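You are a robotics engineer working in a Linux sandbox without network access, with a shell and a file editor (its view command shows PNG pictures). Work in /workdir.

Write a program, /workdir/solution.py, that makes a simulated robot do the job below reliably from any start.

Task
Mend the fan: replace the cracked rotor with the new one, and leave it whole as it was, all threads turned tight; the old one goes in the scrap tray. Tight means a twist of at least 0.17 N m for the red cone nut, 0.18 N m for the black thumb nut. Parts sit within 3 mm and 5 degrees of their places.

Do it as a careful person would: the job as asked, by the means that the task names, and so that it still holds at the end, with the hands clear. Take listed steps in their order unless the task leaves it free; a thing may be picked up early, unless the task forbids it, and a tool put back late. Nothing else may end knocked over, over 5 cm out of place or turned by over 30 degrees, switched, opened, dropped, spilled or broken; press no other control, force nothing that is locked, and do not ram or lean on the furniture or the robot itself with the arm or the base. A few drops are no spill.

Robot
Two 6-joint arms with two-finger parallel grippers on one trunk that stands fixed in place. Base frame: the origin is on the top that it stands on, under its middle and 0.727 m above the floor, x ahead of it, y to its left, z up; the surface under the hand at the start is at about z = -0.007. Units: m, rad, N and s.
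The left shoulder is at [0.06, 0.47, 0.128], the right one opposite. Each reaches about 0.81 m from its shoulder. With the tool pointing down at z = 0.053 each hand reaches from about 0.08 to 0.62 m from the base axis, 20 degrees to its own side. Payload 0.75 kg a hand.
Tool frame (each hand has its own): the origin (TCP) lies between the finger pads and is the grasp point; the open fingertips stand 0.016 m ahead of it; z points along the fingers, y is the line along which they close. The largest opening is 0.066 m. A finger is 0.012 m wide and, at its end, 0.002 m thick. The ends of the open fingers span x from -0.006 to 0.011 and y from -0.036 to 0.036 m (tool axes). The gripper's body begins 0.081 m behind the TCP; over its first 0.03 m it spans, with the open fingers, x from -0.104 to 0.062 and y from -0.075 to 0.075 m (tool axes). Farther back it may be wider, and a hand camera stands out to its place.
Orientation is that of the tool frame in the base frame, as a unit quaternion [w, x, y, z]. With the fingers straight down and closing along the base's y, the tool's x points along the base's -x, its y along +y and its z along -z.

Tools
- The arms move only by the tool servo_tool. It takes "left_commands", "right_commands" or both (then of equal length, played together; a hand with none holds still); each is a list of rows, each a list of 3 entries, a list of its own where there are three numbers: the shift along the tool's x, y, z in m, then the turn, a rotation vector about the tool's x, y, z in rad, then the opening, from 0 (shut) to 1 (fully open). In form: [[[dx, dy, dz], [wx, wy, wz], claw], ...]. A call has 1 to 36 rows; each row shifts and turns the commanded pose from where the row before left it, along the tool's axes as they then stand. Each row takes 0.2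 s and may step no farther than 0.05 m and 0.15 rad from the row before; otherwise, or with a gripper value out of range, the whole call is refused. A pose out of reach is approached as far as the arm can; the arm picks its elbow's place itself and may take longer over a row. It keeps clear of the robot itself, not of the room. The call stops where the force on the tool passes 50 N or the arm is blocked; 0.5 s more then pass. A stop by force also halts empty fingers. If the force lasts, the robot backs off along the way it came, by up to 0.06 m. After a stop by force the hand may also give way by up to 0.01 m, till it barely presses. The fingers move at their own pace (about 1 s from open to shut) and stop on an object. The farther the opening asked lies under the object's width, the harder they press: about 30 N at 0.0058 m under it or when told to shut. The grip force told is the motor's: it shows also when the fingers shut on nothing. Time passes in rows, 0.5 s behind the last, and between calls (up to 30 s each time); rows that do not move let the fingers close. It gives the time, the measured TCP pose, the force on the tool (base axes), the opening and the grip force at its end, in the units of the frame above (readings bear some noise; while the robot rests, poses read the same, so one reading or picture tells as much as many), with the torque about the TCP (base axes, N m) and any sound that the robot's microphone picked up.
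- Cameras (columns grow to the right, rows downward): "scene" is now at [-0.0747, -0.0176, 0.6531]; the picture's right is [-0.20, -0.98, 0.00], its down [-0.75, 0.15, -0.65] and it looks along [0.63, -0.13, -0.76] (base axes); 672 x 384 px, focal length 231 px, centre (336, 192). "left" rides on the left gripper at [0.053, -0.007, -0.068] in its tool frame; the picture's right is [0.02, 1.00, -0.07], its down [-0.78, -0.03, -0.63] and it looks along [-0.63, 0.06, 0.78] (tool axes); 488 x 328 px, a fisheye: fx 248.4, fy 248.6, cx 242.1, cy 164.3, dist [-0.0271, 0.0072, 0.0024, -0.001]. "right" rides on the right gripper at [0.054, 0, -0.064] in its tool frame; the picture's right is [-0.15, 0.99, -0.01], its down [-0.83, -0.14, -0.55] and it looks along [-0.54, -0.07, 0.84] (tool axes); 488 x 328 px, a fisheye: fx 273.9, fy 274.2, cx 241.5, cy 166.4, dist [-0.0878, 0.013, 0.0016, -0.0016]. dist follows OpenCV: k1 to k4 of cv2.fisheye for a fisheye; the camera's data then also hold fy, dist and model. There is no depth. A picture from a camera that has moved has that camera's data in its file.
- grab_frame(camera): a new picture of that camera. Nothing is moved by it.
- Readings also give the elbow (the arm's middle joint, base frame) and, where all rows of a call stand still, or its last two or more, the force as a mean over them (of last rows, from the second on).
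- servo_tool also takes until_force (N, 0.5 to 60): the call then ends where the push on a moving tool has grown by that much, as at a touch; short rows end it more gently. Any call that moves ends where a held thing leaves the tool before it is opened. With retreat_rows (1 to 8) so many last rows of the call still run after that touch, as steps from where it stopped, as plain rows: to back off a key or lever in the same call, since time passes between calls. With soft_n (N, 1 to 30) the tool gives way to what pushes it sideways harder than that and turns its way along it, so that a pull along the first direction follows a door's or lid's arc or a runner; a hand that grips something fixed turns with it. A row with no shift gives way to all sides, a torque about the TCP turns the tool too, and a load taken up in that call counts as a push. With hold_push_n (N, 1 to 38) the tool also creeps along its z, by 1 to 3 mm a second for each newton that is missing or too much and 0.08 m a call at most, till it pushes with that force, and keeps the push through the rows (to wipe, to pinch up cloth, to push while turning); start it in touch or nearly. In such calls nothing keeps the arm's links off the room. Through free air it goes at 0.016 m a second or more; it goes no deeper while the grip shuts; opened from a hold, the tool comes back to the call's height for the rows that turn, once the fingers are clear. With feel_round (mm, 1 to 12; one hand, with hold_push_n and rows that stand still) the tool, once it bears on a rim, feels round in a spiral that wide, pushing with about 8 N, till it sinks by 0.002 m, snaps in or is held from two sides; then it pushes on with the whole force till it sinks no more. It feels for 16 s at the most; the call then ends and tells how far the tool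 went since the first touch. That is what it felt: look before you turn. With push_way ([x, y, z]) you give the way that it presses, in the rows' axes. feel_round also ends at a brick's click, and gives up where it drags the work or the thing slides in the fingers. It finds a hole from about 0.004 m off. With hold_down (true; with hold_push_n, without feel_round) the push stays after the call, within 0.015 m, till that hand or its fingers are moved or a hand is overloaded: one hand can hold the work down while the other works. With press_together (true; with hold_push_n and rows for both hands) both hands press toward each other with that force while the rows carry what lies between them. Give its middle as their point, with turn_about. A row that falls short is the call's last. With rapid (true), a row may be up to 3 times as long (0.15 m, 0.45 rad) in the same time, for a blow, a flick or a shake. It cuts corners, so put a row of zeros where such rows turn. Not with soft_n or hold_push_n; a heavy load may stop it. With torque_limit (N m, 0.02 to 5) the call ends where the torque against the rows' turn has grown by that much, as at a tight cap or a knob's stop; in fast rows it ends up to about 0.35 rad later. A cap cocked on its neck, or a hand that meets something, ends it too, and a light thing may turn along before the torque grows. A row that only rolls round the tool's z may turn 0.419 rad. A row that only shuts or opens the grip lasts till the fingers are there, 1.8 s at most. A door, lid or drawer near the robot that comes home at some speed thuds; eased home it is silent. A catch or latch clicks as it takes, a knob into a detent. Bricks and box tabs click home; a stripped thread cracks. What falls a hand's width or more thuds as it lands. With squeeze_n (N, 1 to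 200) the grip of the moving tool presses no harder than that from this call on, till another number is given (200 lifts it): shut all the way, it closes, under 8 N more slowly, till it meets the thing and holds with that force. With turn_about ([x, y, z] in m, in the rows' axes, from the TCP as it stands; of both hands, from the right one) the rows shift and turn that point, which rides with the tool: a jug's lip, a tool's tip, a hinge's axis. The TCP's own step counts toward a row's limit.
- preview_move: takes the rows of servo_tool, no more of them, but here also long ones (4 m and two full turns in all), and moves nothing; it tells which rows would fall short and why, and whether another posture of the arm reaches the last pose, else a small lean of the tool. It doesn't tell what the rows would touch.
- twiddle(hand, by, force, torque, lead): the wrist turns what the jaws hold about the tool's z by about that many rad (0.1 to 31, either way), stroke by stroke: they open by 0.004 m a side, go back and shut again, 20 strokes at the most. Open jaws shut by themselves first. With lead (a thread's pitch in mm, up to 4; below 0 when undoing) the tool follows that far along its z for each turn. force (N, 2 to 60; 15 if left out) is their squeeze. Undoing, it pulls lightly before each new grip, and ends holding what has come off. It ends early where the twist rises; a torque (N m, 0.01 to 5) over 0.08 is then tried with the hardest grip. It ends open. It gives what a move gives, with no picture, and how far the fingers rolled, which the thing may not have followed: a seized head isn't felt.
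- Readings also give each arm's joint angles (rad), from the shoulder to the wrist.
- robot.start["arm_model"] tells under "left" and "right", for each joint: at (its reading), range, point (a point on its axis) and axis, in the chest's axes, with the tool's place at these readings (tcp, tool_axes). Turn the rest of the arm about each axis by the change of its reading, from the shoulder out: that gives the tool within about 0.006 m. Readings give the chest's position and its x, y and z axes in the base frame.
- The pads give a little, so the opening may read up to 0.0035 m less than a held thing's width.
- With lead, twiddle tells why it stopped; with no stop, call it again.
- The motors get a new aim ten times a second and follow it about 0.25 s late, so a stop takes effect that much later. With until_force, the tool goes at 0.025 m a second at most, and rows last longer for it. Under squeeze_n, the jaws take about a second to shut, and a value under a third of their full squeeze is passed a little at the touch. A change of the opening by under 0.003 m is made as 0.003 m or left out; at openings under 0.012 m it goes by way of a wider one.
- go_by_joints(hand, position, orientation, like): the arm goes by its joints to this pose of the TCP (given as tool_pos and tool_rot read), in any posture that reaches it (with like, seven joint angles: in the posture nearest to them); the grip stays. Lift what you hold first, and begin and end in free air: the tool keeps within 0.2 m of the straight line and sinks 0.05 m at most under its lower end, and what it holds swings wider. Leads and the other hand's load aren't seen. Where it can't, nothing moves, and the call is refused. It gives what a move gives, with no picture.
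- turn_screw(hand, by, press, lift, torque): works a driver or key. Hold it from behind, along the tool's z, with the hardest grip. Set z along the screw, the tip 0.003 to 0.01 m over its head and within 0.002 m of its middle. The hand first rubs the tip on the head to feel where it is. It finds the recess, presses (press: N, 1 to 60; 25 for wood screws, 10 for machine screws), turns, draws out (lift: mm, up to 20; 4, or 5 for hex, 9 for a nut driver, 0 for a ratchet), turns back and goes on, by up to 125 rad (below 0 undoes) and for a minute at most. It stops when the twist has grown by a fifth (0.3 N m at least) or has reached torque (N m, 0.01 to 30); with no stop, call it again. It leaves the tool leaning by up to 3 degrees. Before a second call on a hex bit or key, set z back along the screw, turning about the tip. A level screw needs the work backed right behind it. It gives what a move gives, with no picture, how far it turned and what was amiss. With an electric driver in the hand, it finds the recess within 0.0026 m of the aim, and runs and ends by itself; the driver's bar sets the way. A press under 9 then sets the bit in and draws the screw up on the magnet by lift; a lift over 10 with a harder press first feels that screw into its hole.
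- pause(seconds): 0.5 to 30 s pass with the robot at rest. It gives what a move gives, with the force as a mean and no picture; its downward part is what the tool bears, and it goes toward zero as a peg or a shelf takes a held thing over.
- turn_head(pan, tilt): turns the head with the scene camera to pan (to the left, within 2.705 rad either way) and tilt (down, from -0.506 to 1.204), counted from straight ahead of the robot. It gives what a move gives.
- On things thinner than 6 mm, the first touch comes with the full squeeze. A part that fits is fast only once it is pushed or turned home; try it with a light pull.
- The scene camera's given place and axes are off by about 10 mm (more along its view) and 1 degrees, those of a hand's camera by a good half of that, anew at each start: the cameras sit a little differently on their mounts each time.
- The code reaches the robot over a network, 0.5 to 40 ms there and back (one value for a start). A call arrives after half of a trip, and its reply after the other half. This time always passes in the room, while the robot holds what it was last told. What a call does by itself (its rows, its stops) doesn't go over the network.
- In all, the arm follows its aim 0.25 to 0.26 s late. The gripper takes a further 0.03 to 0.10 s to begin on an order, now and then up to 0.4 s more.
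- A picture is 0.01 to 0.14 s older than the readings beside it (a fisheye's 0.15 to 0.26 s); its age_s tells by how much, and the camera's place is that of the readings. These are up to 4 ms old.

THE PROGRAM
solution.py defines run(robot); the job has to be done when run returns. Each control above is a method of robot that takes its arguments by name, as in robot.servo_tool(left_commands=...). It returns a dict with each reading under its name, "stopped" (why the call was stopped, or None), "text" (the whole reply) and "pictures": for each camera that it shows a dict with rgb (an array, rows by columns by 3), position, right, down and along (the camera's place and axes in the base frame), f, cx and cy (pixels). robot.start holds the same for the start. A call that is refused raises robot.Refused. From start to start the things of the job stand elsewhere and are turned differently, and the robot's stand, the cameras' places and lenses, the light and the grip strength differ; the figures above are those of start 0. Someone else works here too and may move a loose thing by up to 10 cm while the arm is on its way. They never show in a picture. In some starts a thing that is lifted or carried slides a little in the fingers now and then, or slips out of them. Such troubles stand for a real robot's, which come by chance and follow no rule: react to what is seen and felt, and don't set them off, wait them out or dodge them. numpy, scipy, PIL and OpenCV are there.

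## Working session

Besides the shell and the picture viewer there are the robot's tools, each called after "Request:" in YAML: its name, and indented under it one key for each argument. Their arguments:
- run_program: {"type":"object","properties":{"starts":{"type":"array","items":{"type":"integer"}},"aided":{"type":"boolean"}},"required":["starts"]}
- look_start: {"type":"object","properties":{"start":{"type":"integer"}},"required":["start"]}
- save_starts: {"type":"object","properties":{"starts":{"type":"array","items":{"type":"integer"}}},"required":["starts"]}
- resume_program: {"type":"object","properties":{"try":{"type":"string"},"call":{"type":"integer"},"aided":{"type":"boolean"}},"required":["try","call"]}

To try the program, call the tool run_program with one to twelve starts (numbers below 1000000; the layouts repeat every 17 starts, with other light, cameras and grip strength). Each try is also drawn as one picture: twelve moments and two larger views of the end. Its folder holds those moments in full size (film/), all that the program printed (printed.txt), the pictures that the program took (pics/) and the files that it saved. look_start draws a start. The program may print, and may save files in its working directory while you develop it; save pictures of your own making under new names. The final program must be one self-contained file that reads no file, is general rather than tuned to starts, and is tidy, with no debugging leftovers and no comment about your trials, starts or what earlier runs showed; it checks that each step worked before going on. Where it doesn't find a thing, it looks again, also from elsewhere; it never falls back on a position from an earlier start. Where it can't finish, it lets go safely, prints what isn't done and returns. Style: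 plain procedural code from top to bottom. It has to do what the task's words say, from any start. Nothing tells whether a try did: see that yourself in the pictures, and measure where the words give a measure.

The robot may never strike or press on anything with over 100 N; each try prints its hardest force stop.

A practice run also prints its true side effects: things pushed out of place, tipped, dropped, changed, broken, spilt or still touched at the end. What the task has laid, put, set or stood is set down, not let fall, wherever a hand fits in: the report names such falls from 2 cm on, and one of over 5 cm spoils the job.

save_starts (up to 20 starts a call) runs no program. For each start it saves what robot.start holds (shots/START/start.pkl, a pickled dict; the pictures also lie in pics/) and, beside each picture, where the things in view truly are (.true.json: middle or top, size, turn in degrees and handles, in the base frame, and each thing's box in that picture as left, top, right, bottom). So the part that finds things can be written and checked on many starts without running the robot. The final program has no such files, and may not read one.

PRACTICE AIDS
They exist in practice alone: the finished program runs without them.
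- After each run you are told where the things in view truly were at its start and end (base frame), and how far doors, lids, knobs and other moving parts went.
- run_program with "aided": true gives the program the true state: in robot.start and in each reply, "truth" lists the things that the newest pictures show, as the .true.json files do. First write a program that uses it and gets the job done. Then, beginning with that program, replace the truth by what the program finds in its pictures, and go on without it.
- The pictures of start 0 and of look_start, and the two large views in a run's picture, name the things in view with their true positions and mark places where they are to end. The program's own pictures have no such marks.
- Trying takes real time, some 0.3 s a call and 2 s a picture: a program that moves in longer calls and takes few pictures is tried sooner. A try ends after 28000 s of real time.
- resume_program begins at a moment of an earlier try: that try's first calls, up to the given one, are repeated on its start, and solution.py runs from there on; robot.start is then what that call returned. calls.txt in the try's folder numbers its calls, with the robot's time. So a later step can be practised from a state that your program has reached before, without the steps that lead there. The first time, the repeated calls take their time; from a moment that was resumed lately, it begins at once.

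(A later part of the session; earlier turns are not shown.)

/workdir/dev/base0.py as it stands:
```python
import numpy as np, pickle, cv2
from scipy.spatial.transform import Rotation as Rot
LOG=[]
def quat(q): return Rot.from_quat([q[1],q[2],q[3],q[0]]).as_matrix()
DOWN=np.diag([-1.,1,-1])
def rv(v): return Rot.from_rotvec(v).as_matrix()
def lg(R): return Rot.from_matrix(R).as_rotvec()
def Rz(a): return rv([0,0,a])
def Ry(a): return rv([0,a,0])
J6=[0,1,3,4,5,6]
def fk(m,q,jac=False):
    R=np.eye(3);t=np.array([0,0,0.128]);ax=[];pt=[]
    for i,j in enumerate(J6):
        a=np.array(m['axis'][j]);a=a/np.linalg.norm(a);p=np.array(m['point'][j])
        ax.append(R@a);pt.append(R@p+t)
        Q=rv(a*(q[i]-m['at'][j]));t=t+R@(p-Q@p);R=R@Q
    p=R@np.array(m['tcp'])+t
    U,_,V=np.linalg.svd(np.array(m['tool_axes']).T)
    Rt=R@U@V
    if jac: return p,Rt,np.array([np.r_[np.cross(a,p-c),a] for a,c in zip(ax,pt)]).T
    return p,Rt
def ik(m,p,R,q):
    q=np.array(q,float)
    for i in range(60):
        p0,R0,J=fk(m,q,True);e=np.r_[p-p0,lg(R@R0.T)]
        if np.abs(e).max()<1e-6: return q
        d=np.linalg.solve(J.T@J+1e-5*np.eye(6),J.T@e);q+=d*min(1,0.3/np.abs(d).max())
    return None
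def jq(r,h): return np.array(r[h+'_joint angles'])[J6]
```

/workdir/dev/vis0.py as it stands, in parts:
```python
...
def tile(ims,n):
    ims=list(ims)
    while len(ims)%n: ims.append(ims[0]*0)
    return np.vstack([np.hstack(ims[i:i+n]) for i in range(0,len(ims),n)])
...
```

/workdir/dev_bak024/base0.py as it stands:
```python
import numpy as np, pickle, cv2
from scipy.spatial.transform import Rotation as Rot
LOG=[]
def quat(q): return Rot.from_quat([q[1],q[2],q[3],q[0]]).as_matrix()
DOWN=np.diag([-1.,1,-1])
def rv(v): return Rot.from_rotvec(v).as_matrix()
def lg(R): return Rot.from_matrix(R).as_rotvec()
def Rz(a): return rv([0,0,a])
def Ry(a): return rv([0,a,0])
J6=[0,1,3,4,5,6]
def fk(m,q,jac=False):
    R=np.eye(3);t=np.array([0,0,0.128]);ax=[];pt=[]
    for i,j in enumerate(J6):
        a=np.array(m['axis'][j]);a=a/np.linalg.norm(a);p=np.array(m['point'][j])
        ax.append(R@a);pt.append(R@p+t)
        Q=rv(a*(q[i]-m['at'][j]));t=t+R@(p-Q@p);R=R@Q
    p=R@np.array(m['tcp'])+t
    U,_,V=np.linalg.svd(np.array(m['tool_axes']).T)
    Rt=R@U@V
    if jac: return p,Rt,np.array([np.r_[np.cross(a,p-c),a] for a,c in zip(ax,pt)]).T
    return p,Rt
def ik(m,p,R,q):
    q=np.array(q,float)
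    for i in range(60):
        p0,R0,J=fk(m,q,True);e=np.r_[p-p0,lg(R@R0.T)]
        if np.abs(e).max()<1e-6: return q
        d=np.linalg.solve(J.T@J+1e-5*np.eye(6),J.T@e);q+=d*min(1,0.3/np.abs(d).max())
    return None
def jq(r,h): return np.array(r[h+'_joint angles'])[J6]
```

Request:
run_program:
  starts: [52,53,54,55,56,57,58,59,60,61,62,63]
  aided: false

```text
start 52: the program ran to its end; ended at 1207 s after 704 calls; force stops 0; side effects: none; picture: runs/033_start52/film.png
truly, at the start (base frame, m): exhaust fan frame middle [0.398, 0.093, 0.045], turned -125.0 degrees; new rotor middle [0.222, -0.134, 0.014], turned 89.0 degrees; wire guard middle [0.398, 0.093, 0.091], turned -125.0 degrees; red cone nut middle [0.398, 0.093, 0.069], turned -125.0 degrees; black thumb nut middle [0.38, 0.196, 0.083], turned -125.0 degrees; black thumb nut middle [0.416, -0.01, 0.083], turned -125.0 degrees; cracked rotor middle [0.396, 0.091, 0.046], turned -125.0 degrees; scrap tray top [0.381, -0.276, 0.006], turned 84.0 degrees; fan repair board middle [0.341, 0.044, -0.002], turned -93.0 degrees; scrap tray middle [0.381, -0.276, 0.013], turned -96.0 degrees; exhaust fan leaflet middle [0.633, 0.03, 0.121], turned -93.0 degrees
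truly, at the end (base frame, m): exhaust fan frame middle [0.394, 0.091, 0.045], turned -127.0 degrees; new rotor middle [0.391, 0.091, 0.046], turned 166.0 degrees; wire guard middle [0.393, 0.09, 0.091], turned -127.0 degrees; red cone nut middle [0.394, 0.091, 0.069], turned -93.0 degrees; black thumb nut middle [0.379, 0.195, 0.083], turned -117.0 degrees; black thumb nut middle [0.409, -0.013, 0.083], turned -107.0 degrees; cracked rotor middle [0.382, -0.274, 0.018], turned 139.0 degrees; scrap tray top [0.383, -0.276, 0.006], turned 84.0 degrees; scrap tray middle [0.383, -0.276, 0.013], turned -96.0 degrees; fan repair board middle [0.342, 0.045, -0.002], turned -93.0 degrees; small teal t-shirt middle [0.138, -0.688, 0.028], its own corners (two of the hem, then the upper outer ends) [[0.064, -0.68, -0.005], [0.129, -0.68, -0.005], [0.187, -0.779, -0.005], [0.084, -0.601, -0.005]], the middle of its top edge [0.227, -0.712, -0.005], 21% lying open
The cone nut is tight, at 0.39 N m.
The far thumb nut is tight, at 0.31 N m.
The near thumb nut is tight, at 0.31 N m.
The fan has its new rotor, its nuts are tight, and the old rotor is in the scrap tray.

start 53: the program ran to its end; ended at 1117 s after 673 calls; force stops 0; side effects: none; picture: runs/033_start53/film.png
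truly, at the start (base frame, m): exhaust fan frame middle [0.306, 0.044, 0.051], turned -48.0 degrees; new rotor middle [0.187, -0.164, 0.02], turned -65.0 degrees; wire guard middle [0.306, 0.044, 0.099], turned -48.0 degrees; red cone nut middle [0.306, 0.044, 0.077], turned -48.0 degrees; black thumb nut middle [0.197, 0.049, 0.091], turned -48.0 degrees; black thumb nut middle [0.414, 0.038, 0.091], turned -48.0 degrees; cracked rotor middle [0.308, 0.042, 0.053], turned -48.0 degrees; scrap tray top [0.361, -0.328, 0.012], turned -92.0 degrees; fan repair board middle [0.311, -0.002, 0.003], turned -92.0 degrees; scrap tray middle [0.361, -0.328, 0.019], turned 88.0 degrees; exhaust fan leaflet middle [0.591, -0.017, 0.123], turned -93.0 degrees
truly, at the end (base frame, m): exhaust fan frame middle [0.304, 0.037, 0.051], turned -46.0 degrees; new rotor middle [0.305, 0.034, 0.053], turned -75.0 degrees; wire guard middle [0.305, 0.038, 0.099], turned -46.0 degrees; red cone nut middle [0.304, 0.037, 0.077], turned -142.0 degrees; black thumb nut middle [0.195, 0.038, 0.091], turned -175.0 degrees; black thumb nut middle [0.413, 0.036, 0.091], turned -149.0 degrees; cracked rotor middle [0.362, -0.331, 0.024], turned -73.0 degrees; scrap tray top [0.361, -0.328, 0.012], turned -92.0 degrees; scrap tray middle [0.361, -0.328, 0.019], turned 88.0 degrees; fan repair board middle [0.311, -0.002, 0.003], turned -92.0 degrees
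The cone nut is tight, at 0.32 N m.
The far thumb nut is tight, at 0.30 N m.
The near thumb nut is tight, at 0.27 N m.
The fan has its new rotor, its nuts are tight, and the old rotor is in the scrap tray.

start 54: the program ran to its end; ended at 1114 s after 677 calls; force stops 0; side effects: none; picture: runs/033_start54/film.png
truly, at the start (base frame, m): exhaust fan frame middle [0.348, 0.062, 0.043], turned -92.0 degrees; new rotor middle [0.183, -0.158, 0.01], turned -153.0 degrees; wire guard middle [0.348, 0.062, 0.092], turned -92.0 degrees; red cone nut middle [0.348, 0.062, 0.069], turned -92.0 degrees; black thumb nut middle [0.273, 0.143, 0.083], turned -92.0 degrees; black thumb nut middle [0.424, -0.018, 0.083], turned -92.0 degrees; cracked rotor middle [0.349, 0.06, 0.045], turned -92.0 degrees; scrap tray top [0.396, -0.248, 0.004], turned -97.0 degrees; fan repair board middle [0.364, 0.051, -0.005], turned -96.0 degrees; scrap tray middle [0.396, -0.248, 0.011], turned 83.0 degrees; exhaust fan leaflet middle [0.641, 0.032, 0.114], turned -98.0 degrees
truly, at the end (base frame, m): exhaust fan frame middle [0.354, 0.064, 0.043], turned -91.0 degrees; new rotor middle [0.354, 0.067, 0.045], turned 88.0 degrees; wire guard middle [0.353, 0.065, 0.092], turned -91.0 degrees; red cone nut middle [0.354, 0.064, 0.069], turned -87.0 degrees; black thumb nut middle [0.277, 0.143, 0.083], turned -109.0 degrees; black thumb nut middle [0.432, -0.014, 0.083], turned -92.0 degrees; cracked rotor middle [0.397, -0.25, 0.016], turned -79.0 degrees; scrap tray top [0.397, -0.247, 0.003], turned -97.0 degrees; scrap tray middle [0.397, -0.247, 0.011], turned 83.0 degrees; fan repair board middle [0.364, 0.051, -0.005], turned -95.0 degrees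; small teal t-shirt middle [0.093, -0.713, 0.025], its own corners (two of the hem, then the upper outer ends) [[0.019, -0.701, -0.008], [0.084, -0.705, -0.008], [0.136, -0.808, -0.008], [0.045, -0.623, -0.008]], the middle of its top edge [0.18, -0.743, -0.008], 21% lying open
The cone nut is tight, at 0.45 N m.
The far thumb nut is tight, at 0.33 N m.
The near thumb nut is tight, at 0.32 N m.
The fan has its new rotor, its nuts are tight, and the old rotor is in the scrap tray.

start 55: the program ran to its end; ended at 1172 s after 691 calls; force stops 0; side effects: none; picture: runs/033_start55/film.png
truly, at the start (base frame, m): exhaust fan frame middle [0.239, 0.103, 0.047], turned -41.0 degrees; new rotor middle [0.286, -0.117, 0.016], turned -29.0 degrees; wire guard middle [0.239, 0.103, 0.094], turned -41.0 degrees; red cone nut middle [0.239, 0.103, 0.072], turned -41.0 degrees; black thumb nut middle [0.132, 0.097, 0.086], turned -41.0 degrees; black thumb nut middle [0.346, 0.11, 0.086], turned -41.0 degrees; cracked rotor middle [0.241, 0.102, 0.048], turned -41.0 degrees; scrap tray top [0.366, -0.328, 0.008], turned -84.0 degrees; fan repair board middle [0.276, -0.03, 0.0], turned -84.0 degrees; exhaust fan leaflet middle [0.547, -0.014, 0.119], turned -90.0 degrees; scrap tray middle [0.366, -0.328, 0.015], turned 96.0 degrees
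truly, at the end (base frame, m): exhaust fan frame middle [0.24, 0.106, 0.047], turned -41.0 degrees; new rotor middle [0.243, 0.106, 0.048], turned 0.0 degrees; wire guard middle [0.24, 0.105, 0.094], turned -41.0 degrees; red cone nut middle [0.24, 0.106, 0.072], turned 22.0 degrees; black thumb nut middle [0.133, 0.098, 0.086], turned 16.0 degrees; black thumb nut middle [0.347, 0.113, 0.086], turned 35.0 degrees; cracked rotor middle [0.369, -0.329, 0.02], turned -65.0 degrees; scrap tray top [0.367, -0.328, 0.008], turned -84.0 degrees; scrap tray middle [0.367, -0.328, 0.015], turned 96.0 degrees; fan repair board middle [0.276, -0.03, 0.0], turned -84.0 degrees
The cone nut is tight, at 0.36 N m.
The far thumb nut is tight, at 0.31 N m.
The near thumb nut is tight, at 0.32 N m.
The fan has its new rotor, its nuts are tight, and the old rotor is in the scrap tray.

start 56: the program ran to its end; ended at 1134 s after 690 calls; force stops 0; side effects: none; picture: runs/033_start56/film.png
truly, at the start (base frame, m): exhaust fan frame middle [0.359, 0.03, 0.047], turned -71.0 degrees; new rotor middle [0.235, -0.236, 0.016], turned -9.0 degrees; wire guard middle [0.359, 0.03, 0.093], turned -71.0 degrees; red cone nut middle [0.359, 0.03, 0.071], turned -71.0 degrees; black thumb nut middle [0.266, 0.077, 0.085], turned -71.0 degrees; black thumb nut middle [0.453, -0.017, 0.085], turned -71.0 degrees; cracked rotor middle [0.361, 0.027, 0.048], turned -71.0 degrees; scrap tray top [0.405, -0.339, 0.009], turned 91.0 degrees; fan repair board middle [0.327, -0.045, 0.0], turned -87.0 degrees; scrap tray middle [0.405, -0.339, 0.016], turned -89.0 degrees; exhaust fan leaflet middle [0.607, 0.002, 0.125], turned -85.0 degrees
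truly, at the end (base frame, m): exhaust fan frame middle [0.359, 0.031, 0.047], turned -70.0 degrees; new rotor middle [0.362, 0.03, 0.048], turned -16.0 degrees; wire guard middle [0.359, 0.029, 0.093], turned -70.0 degrees; red cone nut middle [0.359, 0.031, 0.071], turned -58.0 degrees; black thumb nut middle [0.264, 0.075, 0.085], turned -72.0 degrees; black thumb nut middle [0.454, -0.014, 0.085], turned -122.0 degrees; cracked rotor middle [0.413, -0.338, 0.02], turned -71.0 degrees; scrap tray top [0.407, -0.339, 0.009], turned 91.0 degrees; scrap tray middle [0.407, -0.339, 0.015], turned -89.0 degrees; fan repair board middle [0.33, -0.045, 0.0], turned -87.0 degrees
The cone nut is tight, at 0.29 N m.
The far thumb nut is tight, at 0.28 N m.
The near thumb nut is tight, at 0.26 N m.
The fan has its new rotor, its nuts are tight, and the old rotor is in the scrap tray.

start 57: the program ran to its end; ended at 1192 s after 697 calls; force stops 0; side effects: none; picture: runs/033_start57/film.png
truly, at the start (base frame, m): exhaust fan frame middle [0.324, -0.013, 0.048], turned -81.0 degrees; new rotor middle [0.255, -0.237, 0.018], turned -85.0 degrees; wire guard middle [0.324, -0.013, 0.094], turned -81.0 degrees; red cone nut middle [0.324, -0.013, 0.073], turned -81.0 degrees; black thumb nut middle [0.24, 0.049, 0.086], turned -81.0 degrees; black thumb nut middle [0.409, -0.075, 0.086], turned -81.0 degrees; cracked rotor middle [0.325, -0.016, 0.05], turned -81.0 degrees; scrap tray top [0.394, -0.348, 0.01], turned -82.0 degrees; fan repair board middle [0.305, -0.039, 0.002], turned -85.0 degrees; scrap tray middle [0.394, -0.348, 0.017], turned 98.0 degrees; exhaust fan leaflet middle [0.597, -0.025, 0.127], turned -91.0 degrees
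truly, at the end (base frame, m): exhaust fan frame middle [0.326, -0.01, 0.048], turned -81.0 degrees; new rotor middle [0.326, -0.013, 0.05], turned -109.0 degrees; wire guard middle [0.325, -0.011, 0.094], turned -81.0 degrees; red cone nut middle [0.326, -0.01, 0.073], turned -33.0 degrees; black thumb nut middle [0.241, 0.052, 0.086], turned -8.0 degrees; black thumb nut middle [0.411, -0.072, 0.086], turned -19.0 degrees; cracked rotor middle [0.397, -0.349, 0.022], turned -64.0 degrees; scrap tray top [0.395, -0.347, 0.01], turned -82.0 degrees; scrap tray middle [0.395, -0.347, 0.017], turned 98.0 degrees; fan repair board middle [0.306, -0.039, 0.002], turned -85.0 degrees
The cone nut is tight, at 0.30 N m.
The far thumb nut is tight, at 0.30 N m.
The near thumb nut is tight, at 0.31 N m.
The fan has its new rotor, its nuts are tight, and the old rotor is in the scrap tray.

start 58: the program ran to its end; ended at 1002 s after 619 calls; force stops 0; side effects: none; picture: runs/033_start58/film.png
truly, at the start (base frame, m): exhaust fan frame middle [0.318, 0.085, 0.05], turned -93.0 degrees; new rotor middle [0.174, -0.156, 0.018], turned 12.0 degrees; wire guard middle [0.318, 0.085, 0.098], turned -93.0 degrees; red cone nut middle [0.318, 0.085, 0.076], turned -93.0 degrees; black thumb nut middle [0.246, 0.165, 0.089], turned -93.0 degrees; black thumb nut middle [0.39, 0.005, 0.089], turned -93.0 degrees; cracked rotor middle [0.318, 0.083, 0.052], turned -93.0 degrees; scrap tray top [0.369, -0.26, 0.011], turned 10.0 degrees; fan repair board middle [0.33, 0.05, 0.003], turned -91.0 degrees; scrap tray middle [0.369, -0.26, 0.018], turned -170.0 degrees; exhaust fan leaflet middle [0.6, 0.06, 0.131], turned -91.0 degrees
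truly, at the end (base frame, m): exhaust fan frame middle [0.303, 0.026, 0.05], turned -24.0 degrees; new rotor middle [0.306, 0.027, 0.052], turned 21.0 degrees; wire guard middle [0.304, 0.025, 0.098], turned -24.0 degrees; red cone nut middle [0.303, 0.026, 0.076], turned -133.0 degrees; black thumb nut middle [0.218, 0.211, 0.015], turned 34.0 degrees; black thumb nut middle [0.403, 0.058, 0.096], turned 25.0 degrees; cracked rotor middle [0.373, -0.26, 0.023], turned -62.0 degrees; scrap tray top [0.37, -0.258, 0.011], turned 10.0 degrees; scrap tray middle [0.37, -0.258, 0.018], turned -170.0 degrees; fan repair board middle [0.331, 0.052, 0.003], turned -91.0 degrees; small teal t-shirt middle [0.139, -0.709, 0.034], its own corners (two of the hem, then the upper outer ends) [[0.064, -0.704, 0.0], [0.13, -0.701, 0.0], [0.191, -0.798, 0.0], [0.082, -0.623, 0.0]], the middle of its top edge [0.229, -0.73, 0.0], 21% lying open
The cone nut is tight, at 0.58 N m.
Stopped at tightening the far thumb nut: a move is out of the left arm's reach.
Not done: tightening the far thumb nut; tightening the near thumb nut; putting the fan back; clearing the hands.

start 59: the program ran to its end; ended at 1216 s after 723 calls; force stops 0; side effects: none; picture: runs/033_start59/film.png
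truly, at the start (base frame, m): exhaust fan frame middle [0.335, 0.172, 0.051], turned -52.0 degrees; new rotor middle [0.197, -0.069, 0.017], turned 179.0 degrees; wire guard middle [0.335, 0.172, 0.101], turned -52.0 degrees; red cone nut middle [0.335, 0.172, 0.078], turned -52.0 degrees; black thumb nut middle [0.222, 0.186, 0.092], turned -52.0 degrees; black thumb nut middle [0.449, 0.158, 0.092], turned -52.0 degrees; cracked rotor middle [0.337, 0.17, 0.052], turned -52.0 degrees; scrap tray top [0.404, -0.219, 0.009], turned 88.0 degrees; fan repair board middle [0.351, 0.074, 0.0], turned -91.0 degrees; scrap tray middle [0.404, -0.219, 0.017], turned -92.0 degrees; exhaust fan leaflet middle [0.609, -0.066, 0.121], turned -92.0 degrees
truly, at the end (base frame, m): exhaust fan frame middle [0.334, 0.171, 0.051], turned -49.0 degrees; new rotor middle [0.332, 0.173, 0.052], turned 140.0 degrees; wire guard middle [0.334, 0.171, 0.101], turned -49.0 degrees; red cone nut middle [0.334, 0.171, 0.078], turned 66.0 degrees; black thumb nut middle [0.22, 0.179, 0.092], turned 72.0 degrees; black thumb nut middle [0.449, 0.163, 0.092], turned 74.0 degrees; cracked rotor middle [0.405, -0.222, 0.022], turned -74.0 degrees; scrap tray top [0.404, -0.218, 0.009], turned 88.0 degrees; scrap tray middle [0.404, -0.218, 0.017], turned -92.0 degrees; fan repair board middle [0.351, 0.074, 0.0], turned -91.0 degrees; small teal t-shirt middle [0.139, -0.688, 0.031], its own corners (two of the hem, then the upper outer ends) [[0.065, -0.682, -0.002], [0.13, -0.68, -0.003], [0.19, -0.779, -0.003], [0.084, -0.602, -0.003]], the middle of its top edge [0.228, -0.711, -0.002], 21% lying open
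The cone nut is tight, at 0.37 N m.
The far thumb nut is tight, at 0.31 N m.
The near thumb nut is tight, at 0.32 N m.
The fan has its new rotor, its nuts are tight, and the old rotor is in the scrap tray.

start 60: the program ran to its end; ended at 1155 s after 700 calls; force stops 0; side effects: none; picture: runs/033_start60/film.png
truly, at the start (base frame, m): exhaust fan frame middle [0.352, 0.068, 0.043], turned -34.0 degrees; new rotor middle [0.172, -0.177, 0.014], turned -88.0 degrees; wire guard middle [0.352, 0.068, 0.087], turned -34.0 degrees; red cone nut middle [0.352, 0.068, 0.067], turned -34.0 degrees; black thumb nut middle [0.253, 0.048, 0.08], turned -34.0 degrees; black thumb nut middle [0.451, 0.088, 0.08], turned -34.0 degrees; cracked rotor middle [0.354, 0.067, 0.044], turned -34.0 degrees; scrap tray top [0.359, -0.265, 0.006], turned 80.0 degrees; fan repair board middle [0.313, 0.024, -0.002], turned -88.0 degrees; scrap tray middle [0.359, -0.265, 0.013], turned -100.0 degrees; exhaust fan leaflet middle [0.594, 0.144, 0.12], turned -85.0 degrees
truly, at the end (base frame, m): exhaust fan frame middle [0.351, 0.069, 0.043], turned -34.0 degrees; new rotor middle [0.349, 0.067, 0.044], turned -135.0 degrees; wire guard middle [0.351, 0.069, 0.087], turned -34.0 degrees; red cone nut middle [0.351, 0.069, 0.067], turned -5.0 degrees; black thumb nut middle [0.251, 0.05, 0.08], turned -14.0 degrees; black thumb nut middle [0.45, 0.088, 0.08], turned 1.0 degrees; cracked rotor middle [0.359, -0.268, 0.018], turned -82.0 degrees; scrap tray top [0.359, -0.265, 0.006], turned 80.0 degrees; scrap tray middle [0.359, -0.265, 0.013], turned -100.0 degrees; fan repair board middle [0.313, 0.025, -0.002], turned -88.0 degrees; exhaust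 fan leaflet middle [0.594, 0.144, 0.12], turned -85.0 degrees; small teal t-shirt middle [0.179, -0.725, 0.029], its own corners (two of the hem, then the upper outer ends) [[0.105, -0.725, -0.005], [0.17, -0.718, -0.005], [0.238, -0.811, -0.005], [0.117, -0.644, -0.005]], the middle of its top edge [0.27, -0.74, -0.005], 21% lying open
The cone nut is tight, at 0.31 N m.
The far thumb nut is tight, at 0.25 N m.
The near thumb nut is tight, at 0.26 N m.
The fan has its new rotor, its nuts are tight, and the old rotor is in the scrap tray.

start 61: the program ran to its end; ended at 1155 s after 695 calls; force stops 0; side effects: none; picture: runs/033_start61/film.png
truly, at the start (base frame, m): exhaust fan frame middle [0.401, 0.068, 0.041], turned -114.0 degrees; new rotor middle [0.256, -0.116, 0.012], turned 30.0 degrees; wire guard middle [0.401, 0.068, 0.085], turned -114.0 degrees; red cone nut middle [0.401, 0.068, 0.064], turned -114.0 degrees; black thumb nut middle [0.365, 0.162, 0.077], turned -114.0 degrees; black thumb nut middle [0.437, -0.025, 0.077], turned -114.0 degrees; cracked rotor middle [0.4, 0.066, 0.042], turned -114.0 degrees; scrap tray top [0.413, -0.272, 0.005], turned -89.0 degrees; fan repair board middle [0.36, 0.04, -0.004], turned -88.0 degrees; scrap tray middle [0.413, -0.272, 0.011], turned 91.0 degrees; exhaust fan leaflet middle [0.621, 0.024, 0.122], turned -88.0 degrees
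truly, at the end (base frame, m): exhaust fan frame middle [0.4, 0.069, 0.041], turned -115.0 degrees; new rotor middle [0.402, 0.067, 0.042], turned -69.0 degrees; wire guard middle [0.401, 0.069, 0.085], turned -115.0 degrees; red cone nut middle [0.4, 0.069, 0.064], turned -92.0 degrees; black thumb nut middle [0.366, 0.163, 0.077], turned -71.0 degrees; black thumb nut middle [0.434, -0.025, 0.077], turned -68.0 degrees; cracked rotor middle [0.418, -0.273, 0.016], turned -70.0 degrees; scrap tray top [0.413, -0.271, 0.005], turned -89.0 degrees; scrap tray middle [0.413, -0.271, 0.011], turned 91.0 degrees; fan repair board middle [0.36, 0.04, -0.004], turned -88.0 degrees
The cone nut is tight, at 0.31 N m.
The far thumb nut is tight, at 0.29 N m.
The near thumb nut is tight, at 0.31 N m.
The fan has its new rotor, its nuts are tight, and the old rotor is in the scrap tray.

start 62: the program ran to its end; ended at 1226 s after 690 calls; force stops 0; side effects: none; picture: runs/033_start62/film.png
truly, at the start (base frame, m): exhaust fan frame middle [0.25, 0.176, 0.044], turned -85.0 degrees; new rotor middle [0.214, -0.164, 0.015], turned -161.0 degrees; wire guard middle [0.25, 0.176, 0.087], turned -85.0 degrees; red cone nut middle [0.25, 0.176, 0.067], turned -85.0 degrees; black thumb nut middle [0.174, 0.24, 0.08], turned -85.0 degrees; black thumb nut middle [0.326, 0.113, 0.08], turned -85.0 degrees; cracked rotor middle [0.25, 0.174, 0.045], turned -85.0 degrees; scrap tray top [0.391, -0.278, 0.008], turned 92.0 degrees; fan repair board middle [0.312, 0.024, -0.001], turned -88.0 degrees; exhaust fan leaflet middle [0.593, 0.012, 0.127], turned -90.0 degrees; scrap tray middle [0.391, -0.278, 0.014], turned -88.0 degrees
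truly, at the end (base frame, m): exhaust fan frame middle [0.249, 0.18, 0.044], turned -85.0 degrees; new rotor middle [0.247, 0.183, 0.045], turned 103.0 degrees; wire guard middle [0.248, 0.18, 0.087], turned -85.0 degrees; red cone nut middle [0.249, 0.18, 0.067], turned -17.0 degrees; black thumb nut middle [0.173, 0.244, 0.08], turned -16.0 degrees; black thumb nut middle [0.325, 0.116, 0.08], turned 45.0 degrees; cracked rotor middle [0.394, -0.279, 0.019], turned -70.0 degrees; scrap tray top [0.392, -0.278, 0.008], turned 92.0 degrees; scrap tray middle [0.392, -0.278, 0.014], turned -88.0 degrees; fan repair board middle [0.313, 0.024, -0.001], turned -88.0 degrees
The cone nut is tight, at 0.32 N m.
The far thumb nut is tight, at 0.30 N m.
The near thumb nut is tight, at 0.30 N m.
The fan has its new rotor, its nuts are tight, and the old rotor is in the scrap tray.

start 63: the program ran to its end; ended at 686 s after 401 calls; force stops 0; side effects: vent cone was turned back after it was tightened; picture: runs/033_start63/film.png
truly, at the start (base frame, m): exhaust fan frame middle [0.297, 0.098, 0.046], turned -72.0 degrees; new rotor middle [0.243, -0.144, 0.014], turned 166.0 degrees; wire guard middle [0.297, 0.098, 0.094], turned -72.0 degrees; red cone nut middle [0.297, 0.098, 0.072], turned -72.0 degrees; black thumb nut middle [0.197, 0.149, 0.086], turned -72.0 degrees; black thumb nut middle [0.396, 0.048, 0.086], turned -72.0 degrees; cracked rotor middle [0.298, 0.096, 0.047], turned -72.0 degrees; scrap tray top [0.429, -0.327, 0.005], turned -84.0 degrees; fan repair board middle [0.338, -0.015, -0.003], turned -84.0 degrees; exhaust fan leaflet middle [0.628, -0.045, 0.124], turned -87.0 degrees; scrap tray middle [0.429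, -0.327, 0.013], turned 96.0 degrees
truly, at the end (base frame, m): exhaust fan frame middle [0.338, 0.036, 0.057], turned -35.0 degrees; new rotor middle [0.269, -0.164, 0.02], turned 143.0 degrees; wire guard middle [0.434, 0.301, 0.038], turned 11.0 degrees; red cone nut middle [0.338, 0.036, 0.088], turned 180.0 degrees; black thumb nut middle [0.255, 0.23, 0.025], turned 25.0 degrees; cracked rotor middle [0.34, 0.035, 0.058], turned -42.0 degrees; scrap tray top [0.436, -0.32, 0.007], turned -89.0 degrees; scrap tray middle [0.436, -0.32, 0.015], turned 91.0 degrees; fan repair board middle [0.369, -0.003, 0.007], turned -89.0 degrees
Stopped at taking off the cone nut: the cone nut is not in its place between the fingers.
Not done: taking off the cone nut; putting the old rotor in the scrap tray; fitting the new rotor; tightening the cone nut; fitting the guard; tightening the far thumb nut; tightening the near thumb nut; putting the fan back; clearing the hands.
```

View /workdir/runs/033_start63/film.png

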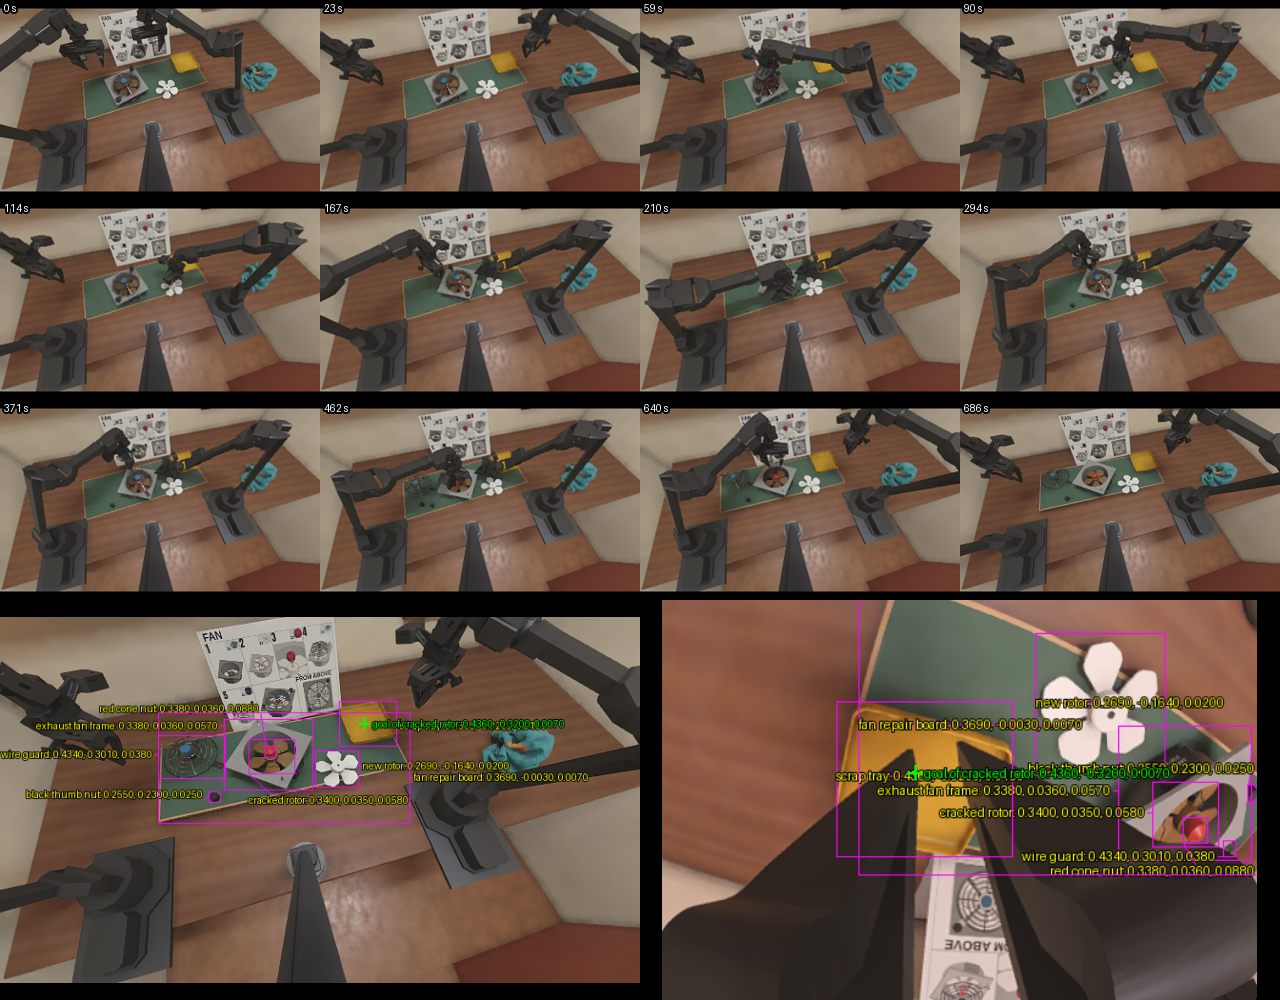

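View /workdir/runs/033_start58/film.png

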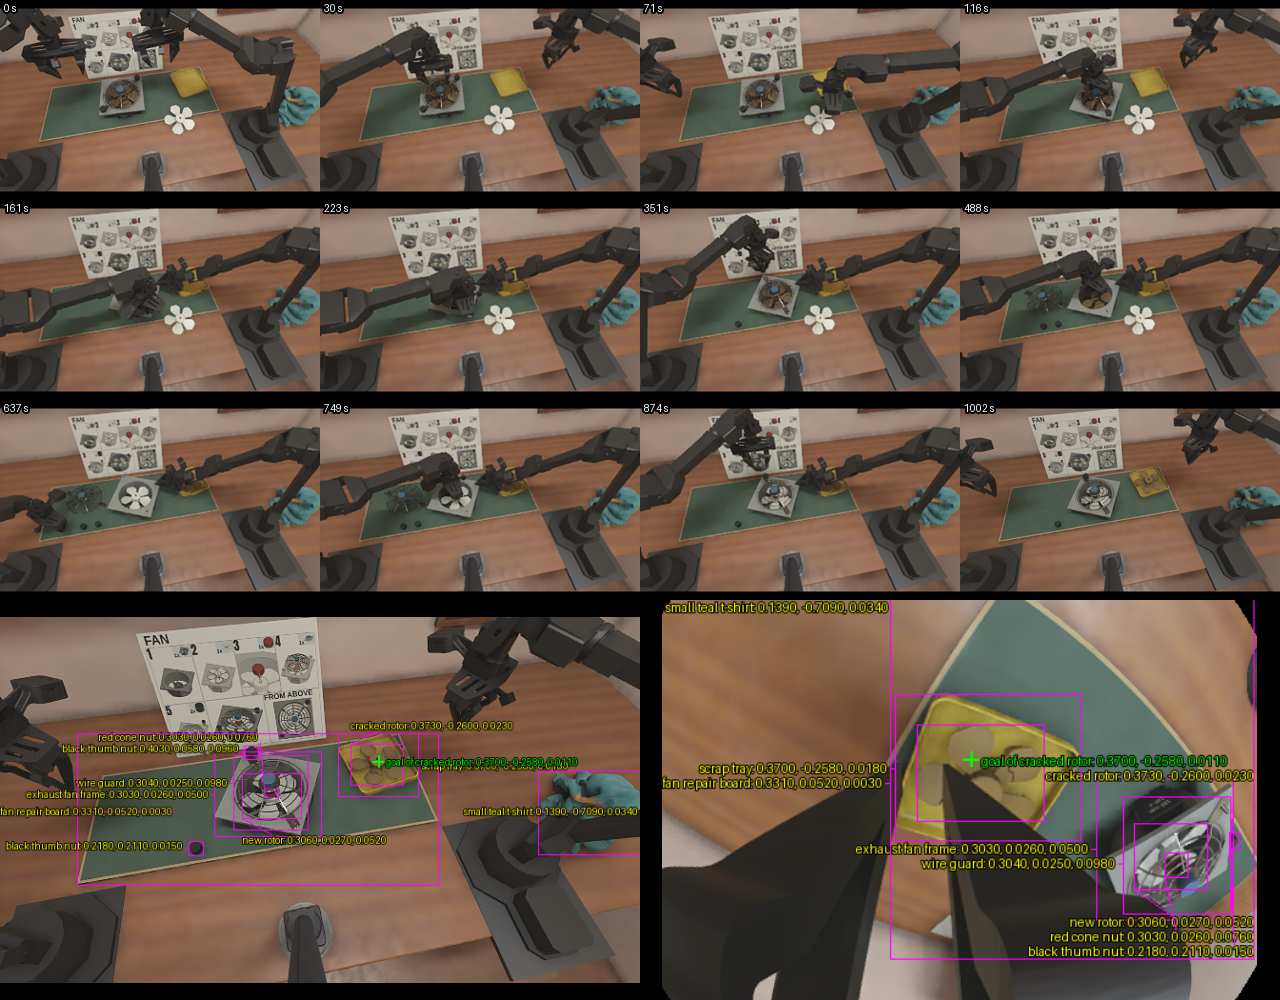

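```bash
cd /workdir; cp solution.py dev/old/solution_033.py; ls runs/033_start63 | head; ls runs/033_start63/pics | wc -l; sed -n 1,5p runs/033_start63/calls.txt | cut -c1-300; cat dev/dbg.py; cat dev/x0.py; cat dev/d.sh; cat dev/show.py
```

```text
calls.txt
film
film.png
pics
printed.txt
solution.py
150
1 2.0 s servo_tool
2 2.7 s go_by_joints
3 5.3 s servo_tool
4 6.0 s go_by_joints
5 7.8 s servo_tool
# ---- development only
import pickle, os, time, traceback
np.set_printoptions(precision=4, suppress=True, linewidth=220, legacy='1.25')
LOG = []; CK = {}; VIEWS = []
def DBG(*a): print('[%d %.0fs]' % (len(LOG) + BASE[0], state["reading"].get("time_s", 0)), *[round(float(x), 4) if isinstance(x, (float, np.floating)) else x for x in a], file=OUT, flush=True)
OUT = open('dbg.txt', 'w')
BASE = [0]
class Spy:
    def __init__(s, r): s._r = r; s.start = r.start; s.Refused = r.Refused
    def __getattr__(s, n):
        f = getattr(s._r, n)
        def g(**k):
            r = f(**k); LOG.append((n, k, {a: b for a, b in r.items() if a != 'pictures'}))
            if r.get('truth') and n == 'grab_frame': state['truth'] = r['truth']
            return r
        return g
def extra(r):
    skip = ('time_s', 'left_', 'right_', 'chest', 'head pan', 'left joints', 'right joints')
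    return ' | '.join(l for l in r['text'].split('\n') if not l.startswith(skip))
def CHECK(*name):
    CK[len(LOG) + BASE[0]] = pickle.dumps(state); DBG('CHECK', STEPS[state['step']][0] if name[0] not in ('end', 'recover') else name[0])
def TROUBLE(t):
    DBG('TROUBLE', STEPS[state['step']][0], t); print(len(LOG) + BASE[0], STEPS[state['step']][0], ':', str(t)[:110])
def SKIP(i):
    if i < state['step'] or i >= LAST: return True
    state['step'] = i
_begin = begin
def begin(r):
    if FROM: RESUME(r, *FROM); state.setdefault('risen', {})
    else: _begin(r); state['step'] = 0
_take = take_view
def take_view(name, *a, **k):
    v = _take(name, *a, **k)
    v['n'] = len(LOG) + BASE[0]
    VIEWS.append((dict({a: b for a, b in v.items() if a not in ('image', 'clear')}, clear=v['clear'].astype(np.uint8), truth=LOG[-1][2].get('truth')), pickle.dumps({a: b for a, b in state.items() if a != 'reading'}), {a: b for a, b in state['reading'].items() if a != 'pictures'}))
    return v
def TRUTH(name, near=None):
    c = [t for t in state.get('truth') or robot.start.get('truth') or [] if t['name'] == name and 'centre' in t]
    if near is not None: c.sort(key=lambda t: length(np.array(t['centre']) - near))
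    return c[0] if c else None
def TT(name, near=None):
    t = TRUTH(name, near); return t and (t['centre'], t['yaw'], t['tilt'])
def RESUME(r, run, call):
    global robot
    robot = r; state.update(pickle.loads(pickle.load(open('/workdir/runs/%s/ck.pkl' % run, 'rb'))[call])); state['reading'] = r.start; BASE[0] = call
def wrench(hand):
    r = state['reading']; return 'F%s T%.2f' % (r[hand + '_wrist_force'], tool(hand)[1][:, 2] @ r[hand + '_ft_torque'])
_run = run
def run(r):
    t0 = time.time()
    try: _run(Spy(r)); CHECK('end')
    except Exception: print(traceback.format_exc())
    DBG('real', round(time.time() - t0), 'cpu', round(time.process_time()))
    pickle.dump(LOG, open('log.pkl', 'wb')); pickle.dump(CK, open('ck.pkl', 'wb')); pickle.dump(VIEWS, open('views.pkl', 'wb')); pickle.dump(FITS, open('fits.pkl', 'wb'))
def MM(v): return np.round(np.array(v) * 1e3, 1)

VERB = [0]
def FOLLOW(hand, path, ways, aims):
    if VERB[0]: DBG('   way', np.round(ways[-1], 1), 'lag', MM(aims[-1] - joints(hand)).round(0), 'err', MM(path[-1] - joints(hand)).round(0))
FITS = []
def FIT(views, kind, outline_of, change, marks):
    DBG('fit', kind, views[-1]['n'], MM(change), round(share(np.hstack(marks), 24), 2))
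    FITS.append((views[-1]['n'], kind, trace(views[-1], outline_of(views[-1], change))[0], marks[-1]))
TNAME = {'near thumb nut': 'black thumb nut', 'far thumb nut': 'black thumb nut', 'cone nut': 'red cone nut', 'guard': 'wire guard', 'old rotor': 'cracked rotor', 'new rotor': 'new rotor', 'tray': 'scrap tray'}
def TP(name, pose): return TT(TNAME[name], pose[0] if pose else tool('left')[0])
#!/bin/bash
# d.sh run from to [exclude regex]
awk -v a=$2 -v b=$3 '{n=substr($1,2)+0} n>=a && n<=b' /workdir/runs/$1/dbg.txt | grep -Ev "${4:- search | fit }" | sed 's/  */ /g; s/thumb nut/tn/; s/\(\.[0-9][0-9]\)[0-9][0-9]\b/\1/g' | cut -c1-${W:-150}
import sys,pickle,cv2,numpy as np
from vis0 import tile
V=pickle.load(open(f'../runs/{sys.argv[1]}/views.pkl','rb'))
print([(v['n'],v['name'][0]) for v,_,_ in V]) if len(sys.argv)<3 else 0
ims=[]
for n in sys.argv[2:]:
    v=min(V,key=lambda x:abs(x[0]['n']-int(n)))[0];im=v['rgb'][...,::-1]
    im=im[20:348,92:580] if v['name']=='scene' else im[::-1,::-1]
    im=(255*(im/255.)**0.75).astype(np.uint8).copy();cv2.putText(im,str(v['n']),(5,20),0,.6,(0,255,255),2);ims.append(im)
if ims: cv2.imwrite('../pics/a.png',tile(ims,min(len(ims),3 if len(ims) in(3,5,6,9) else 4)))
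```

```bash
cd /workdir; ls runs/033_start63/pics | grep png | tr '\n' ' '; echo; cat runs/033_start63/pics/$(ls runs/033_start63/pics | grep json | tail -1) | head -c 900; echo; ls runs/033_start63/film; awk '{printf "%s:%s:%s ", $1,$2,substr($4,1,2)}' runs/033_start63/calls.txt | fold -w 220 | tail -12; ls runs/033_start58/pics | grep png | tr '\n' ' '
```

```text
000_left.png 000_right.png 000_scene.png 009_left.png 013_left.png 018_right.png 021_right.png 027_scene.png 029_left.png 032_left.png 034_left.png 037_left.png 039_left.png 045_right.png 047_right.png 050_right.png 052_right.png 055_right.png 058_right.png 061_right.png 065_right.png 068_right.png 072_right.png 084_right.png 093_right.png 100_left.png 102_left.png 115_left.png 117_left.png 129_left.png 135_left.png 142_left.png 147_left.png 153_left.png 157_left.png 162_left.png 167_left.png 171_left.png 176_left.png 189_left.png 196_left.png 202_left.png 210_left.png 215_left.png 221_left.png 226_left.png 232_left.png 238_left.png 243_left.png 248_left.png 253_left.png 267_left.png 274_left.png 278_left.png 292_left.png 299_left.png 305_left.png 310_left.png 317_left.png 322_left.png 327_left.png 333_left.png 342_left.png 353_left.png 358_left.png 368_left.png 378_left.png 383_left.png 392_left.png 403_left.png 410_left.png 419_left.png 422_left.png 432_left.png 437_left.png 
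{"position": [0.333, -0.0461, 0.1573], "right": [-0.6765, -0.7365, -0.0058], "down": [-0.6461, 0.5896, 0.4847], "along": [-0.3536, 0.3316, -0.8746], "f": 277.0, "cx": 245.2, "cy": 164.7, "fy": 277.2, "dist": [-0.0616, 0.0042, 0.0024, -0.0016], "model": "fisheye", "age_s": 0.2}
00_0s.png
01_23s.png
02_59s.png
03_90s.png
04_114s.png
05_167s.png
06_210s.png
07_294s.png
08_371s.png
09_462s.png
10_640s.png
11_686s.png
e 201:342.9:se 202:346.8:se 203:346.8:gr 204:348.0:se 205:351.8:se 206:356.1:se 207:356.1:gr 208:357.4:se 209:358.9:se 210:362.7:se 211:366.6:se 212:366.6:gr 213:367.8:se 214:371.5:se 215:374.2:se 216:374.3:gr 217:375.5:
se 218:376.7:se 219:377.9:se 220:379.0:se 221:380.3:se 222:381.3:se 223:382.5:se 224:384.4:se 225:386.1:se 226:386.8:go 227:390.2:se 228:392.4:se 229:392.4:gr 230:393.8:se 231:395.4:se 232:396.7:se 233:397.7:se 234:398.4
:go 235:400.4:se 236:400.4:gr 237:401.4:se 238:403.8:se 239:407.2:se 240:407.2:gr 241:409.3:se 242:410.6:se 243:411.8:se 244:412.9:se 245:414.1:se 246:415.1:se 247:416.0:se 248:418.0:se 249:419.4:se 250:420.1:go 251:423.
5:se 252:425.6:se 253:425.7:gr 254:427.1:se 255:428.7:se 256:430.2:se 257:431.2:se 258:431.9:go 259:433.9:se 260:433.9:gr 261:435.7:se 262:438.2:se 263:441.6:se 264:443.8:se 265:443.8:gr 266:445.6:se 267:447.2:se 268:448
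.4:se 269:450.7:se 270:450.7:gr 271:451.9:se 272:453.1:se 273:454.0:se 274:457.8:se 275:461.7:se 276:461.7:gr 277:463.0:se 278:464.7:se 279:468.3:se 280:472.2:se 281:472.2:gr 282:473.5:se 283:474.8:se 284:478.6:se 285:48
2.5:se 286:482.5:gr 287:483.7:se 288:484.7:se 289:488.2:se 290:492.2:se 291:492.2:gr 292:493.6:se 293:496.3:go 294:497.1:se 295:497.8:go 296:499.8:se 297:500.7:se 298:501.5:go 299:506.9:se 300:506.9:gr 301:512.2:se 302:5
13.4:se 303:516.0:go 304:517.9:se 305:519.5:se 306:522.0:se 307:522.8:se 308:524.7:se 309:526.9:se 310:526.9:gr 311:528.8:se 312:530.4:se 313:531.7:se 314:534.0:se 315:534.0:gr 316:535.4:se 317:538.1:go 318:538.9:se 319:
539.7:go 320:541.6:se 321:543.0:se 322:543.7:go 323:549.3:se 324:549.4:gr 325:554.4:se 326:555.3:se 327:557.9:go 328:559.7:se 329:561.2:se 330:563.8:se 331:564.5:se 332:566.5:se 333:568.6:se 334:568.6:gr 335:570.7:se 336
:572.0:se 337:574.5:se 338:574.5:gr 339:575.9:se 340:578.6:go 341:579.4:se 342:580.2:go 343:582.1:se 344:583.1:se 345:583.8:go 346:589.4:se 347:589.4:gr 348:594.8:se 349:595.8:se 350:598.3:go 351:600.1:se 352:601.6:se 35
3:604.2:se 354:604.9:se 355:606.9:se 356:609.0:se 357:609.1:gr 358:611.0:se 359:612.6:se 360:613.9:se 361:615.0:se 362:616.4:se 363:618.7:se 364:618.7:gr 365:620.1:se 366:622.8:go 367:623.6:se 368:624.4:go 369:626.3:se 3
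70:627.3:se 371:628.0:go 372:633.6:se 373:633.6:gr 374:639.9:se 375:639.9:gr 376:646.2:se 377:647.1:se 378:649.7:go 379:651.5:se 380:653.1:se 381:655.6:se 382:656.4:se 383:658.3:se 384:660.5:se 385:660.5:gr 386:662.4:se 
387:663.8:se 388:664.9:se 389:667.4:se 390:667.4:gr 391:668.8:se 392:671.5:go 393:672.3:se 394:673.0:go 395:675.0:se 396:675.9:se 397:676.7:go 398:682.9:se 399:683.6:go 400:684.8:se 401:685.5:go 000_left.png 000_right.png 000_scene.png 009_left.png 013_left.png 017_right.png 021_right.png 027_scene.png 029_left.png 032_left.png 034_left.png 037_left.png 039_left.png 045_right.png 047_right.png 050_right.png 052_right.png 055_right.png 058_right.png 064_left.png 066_left.png 082_left.png 085_left.png 097_left.png 099_left.png 112_left.png 116_left.png 124_left.png 129_left.png 134_left.png 138_left.png 144_left.png 151_left.png 157_left.png 162_left.png 174_left.png 181_left.png 187_left.png 191_left.png 197_left.png 205_left.png 209_left.png 215_left.png 219_left.png 224_left.png 229_left.png 235_left.png 249_left.png 256_left.png 261_left.png 271_left.png 279_left.png 284_left.png 289_left.png 295_left.png 300_left.png 306_left.png 311_left.png 320_left.png 325_left.png 329_left.png 334_left.png 345_left.png 352_left.png 358_right.png 362_right.png 366_right.png 374_right.png 377_right.png 384_right.png 387_right.png 390_right.png 393_right.png 404_right.png 407_right.png 409_right.png 421_right.png 427_left.png 436_left.png 439_left.png 448_left.png 451_left.png 453_left.png 459_left.png 466_left.png 471_left.png 476_left.png 481_left.png 487_left.png 492_left.png 498_left.png 514_left.png 517_left.png 520_left.png 523_left.png 532_left.png 534_left.png 536_left.png 546_left.png 549_left.png 552_left.png 561_left.png 565_left.png 567_left.png 571_left.png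 582_left.png 591_left.png 594_left.png 596_left.png 598_left.png 607_left.png 616_left.png 618_left.png 628_left.png 637_left.png 639_left.png 648_left.png 658_left.png 660_left.png 662_left.png 664_left.png 
```

```bash
cd /workdir/dev; cat > showp.py <<'E'
import sys,glob,cv2,numpy as np
from vis0 import tile
ims=[]
for n in sys.argv[3:]:
    f=glob.glob(f'../runs/{sys.argv[1]}/pics/{int(n):03d}_*.png')[0]; im=cv2.imread(f)
    im=im[20:348,92:580] if 'scene' in f else im[::-1,::-1]
    im=(255*(im/255.)**0.75).astype(np.uint8).copy();cv2.putText(im,n,(5,20),0,.6,(0,255,255),2);ims.append(im)
cv2.imwrite(f'../pics/{sys.argv[2]}.png',tile(ims,min(len(ims),3 if len(ims) in(3,5,6,9) else 4)))
E
python3 showp.py 033_start63 a 102 115 117 189 196 274 278 292 299 305 310 317 322 327 333 342
python3 showp.py 033_start58 b 546 549 552 561 565 567 571 582 591 594 596 598
```

```text
(no output)
```

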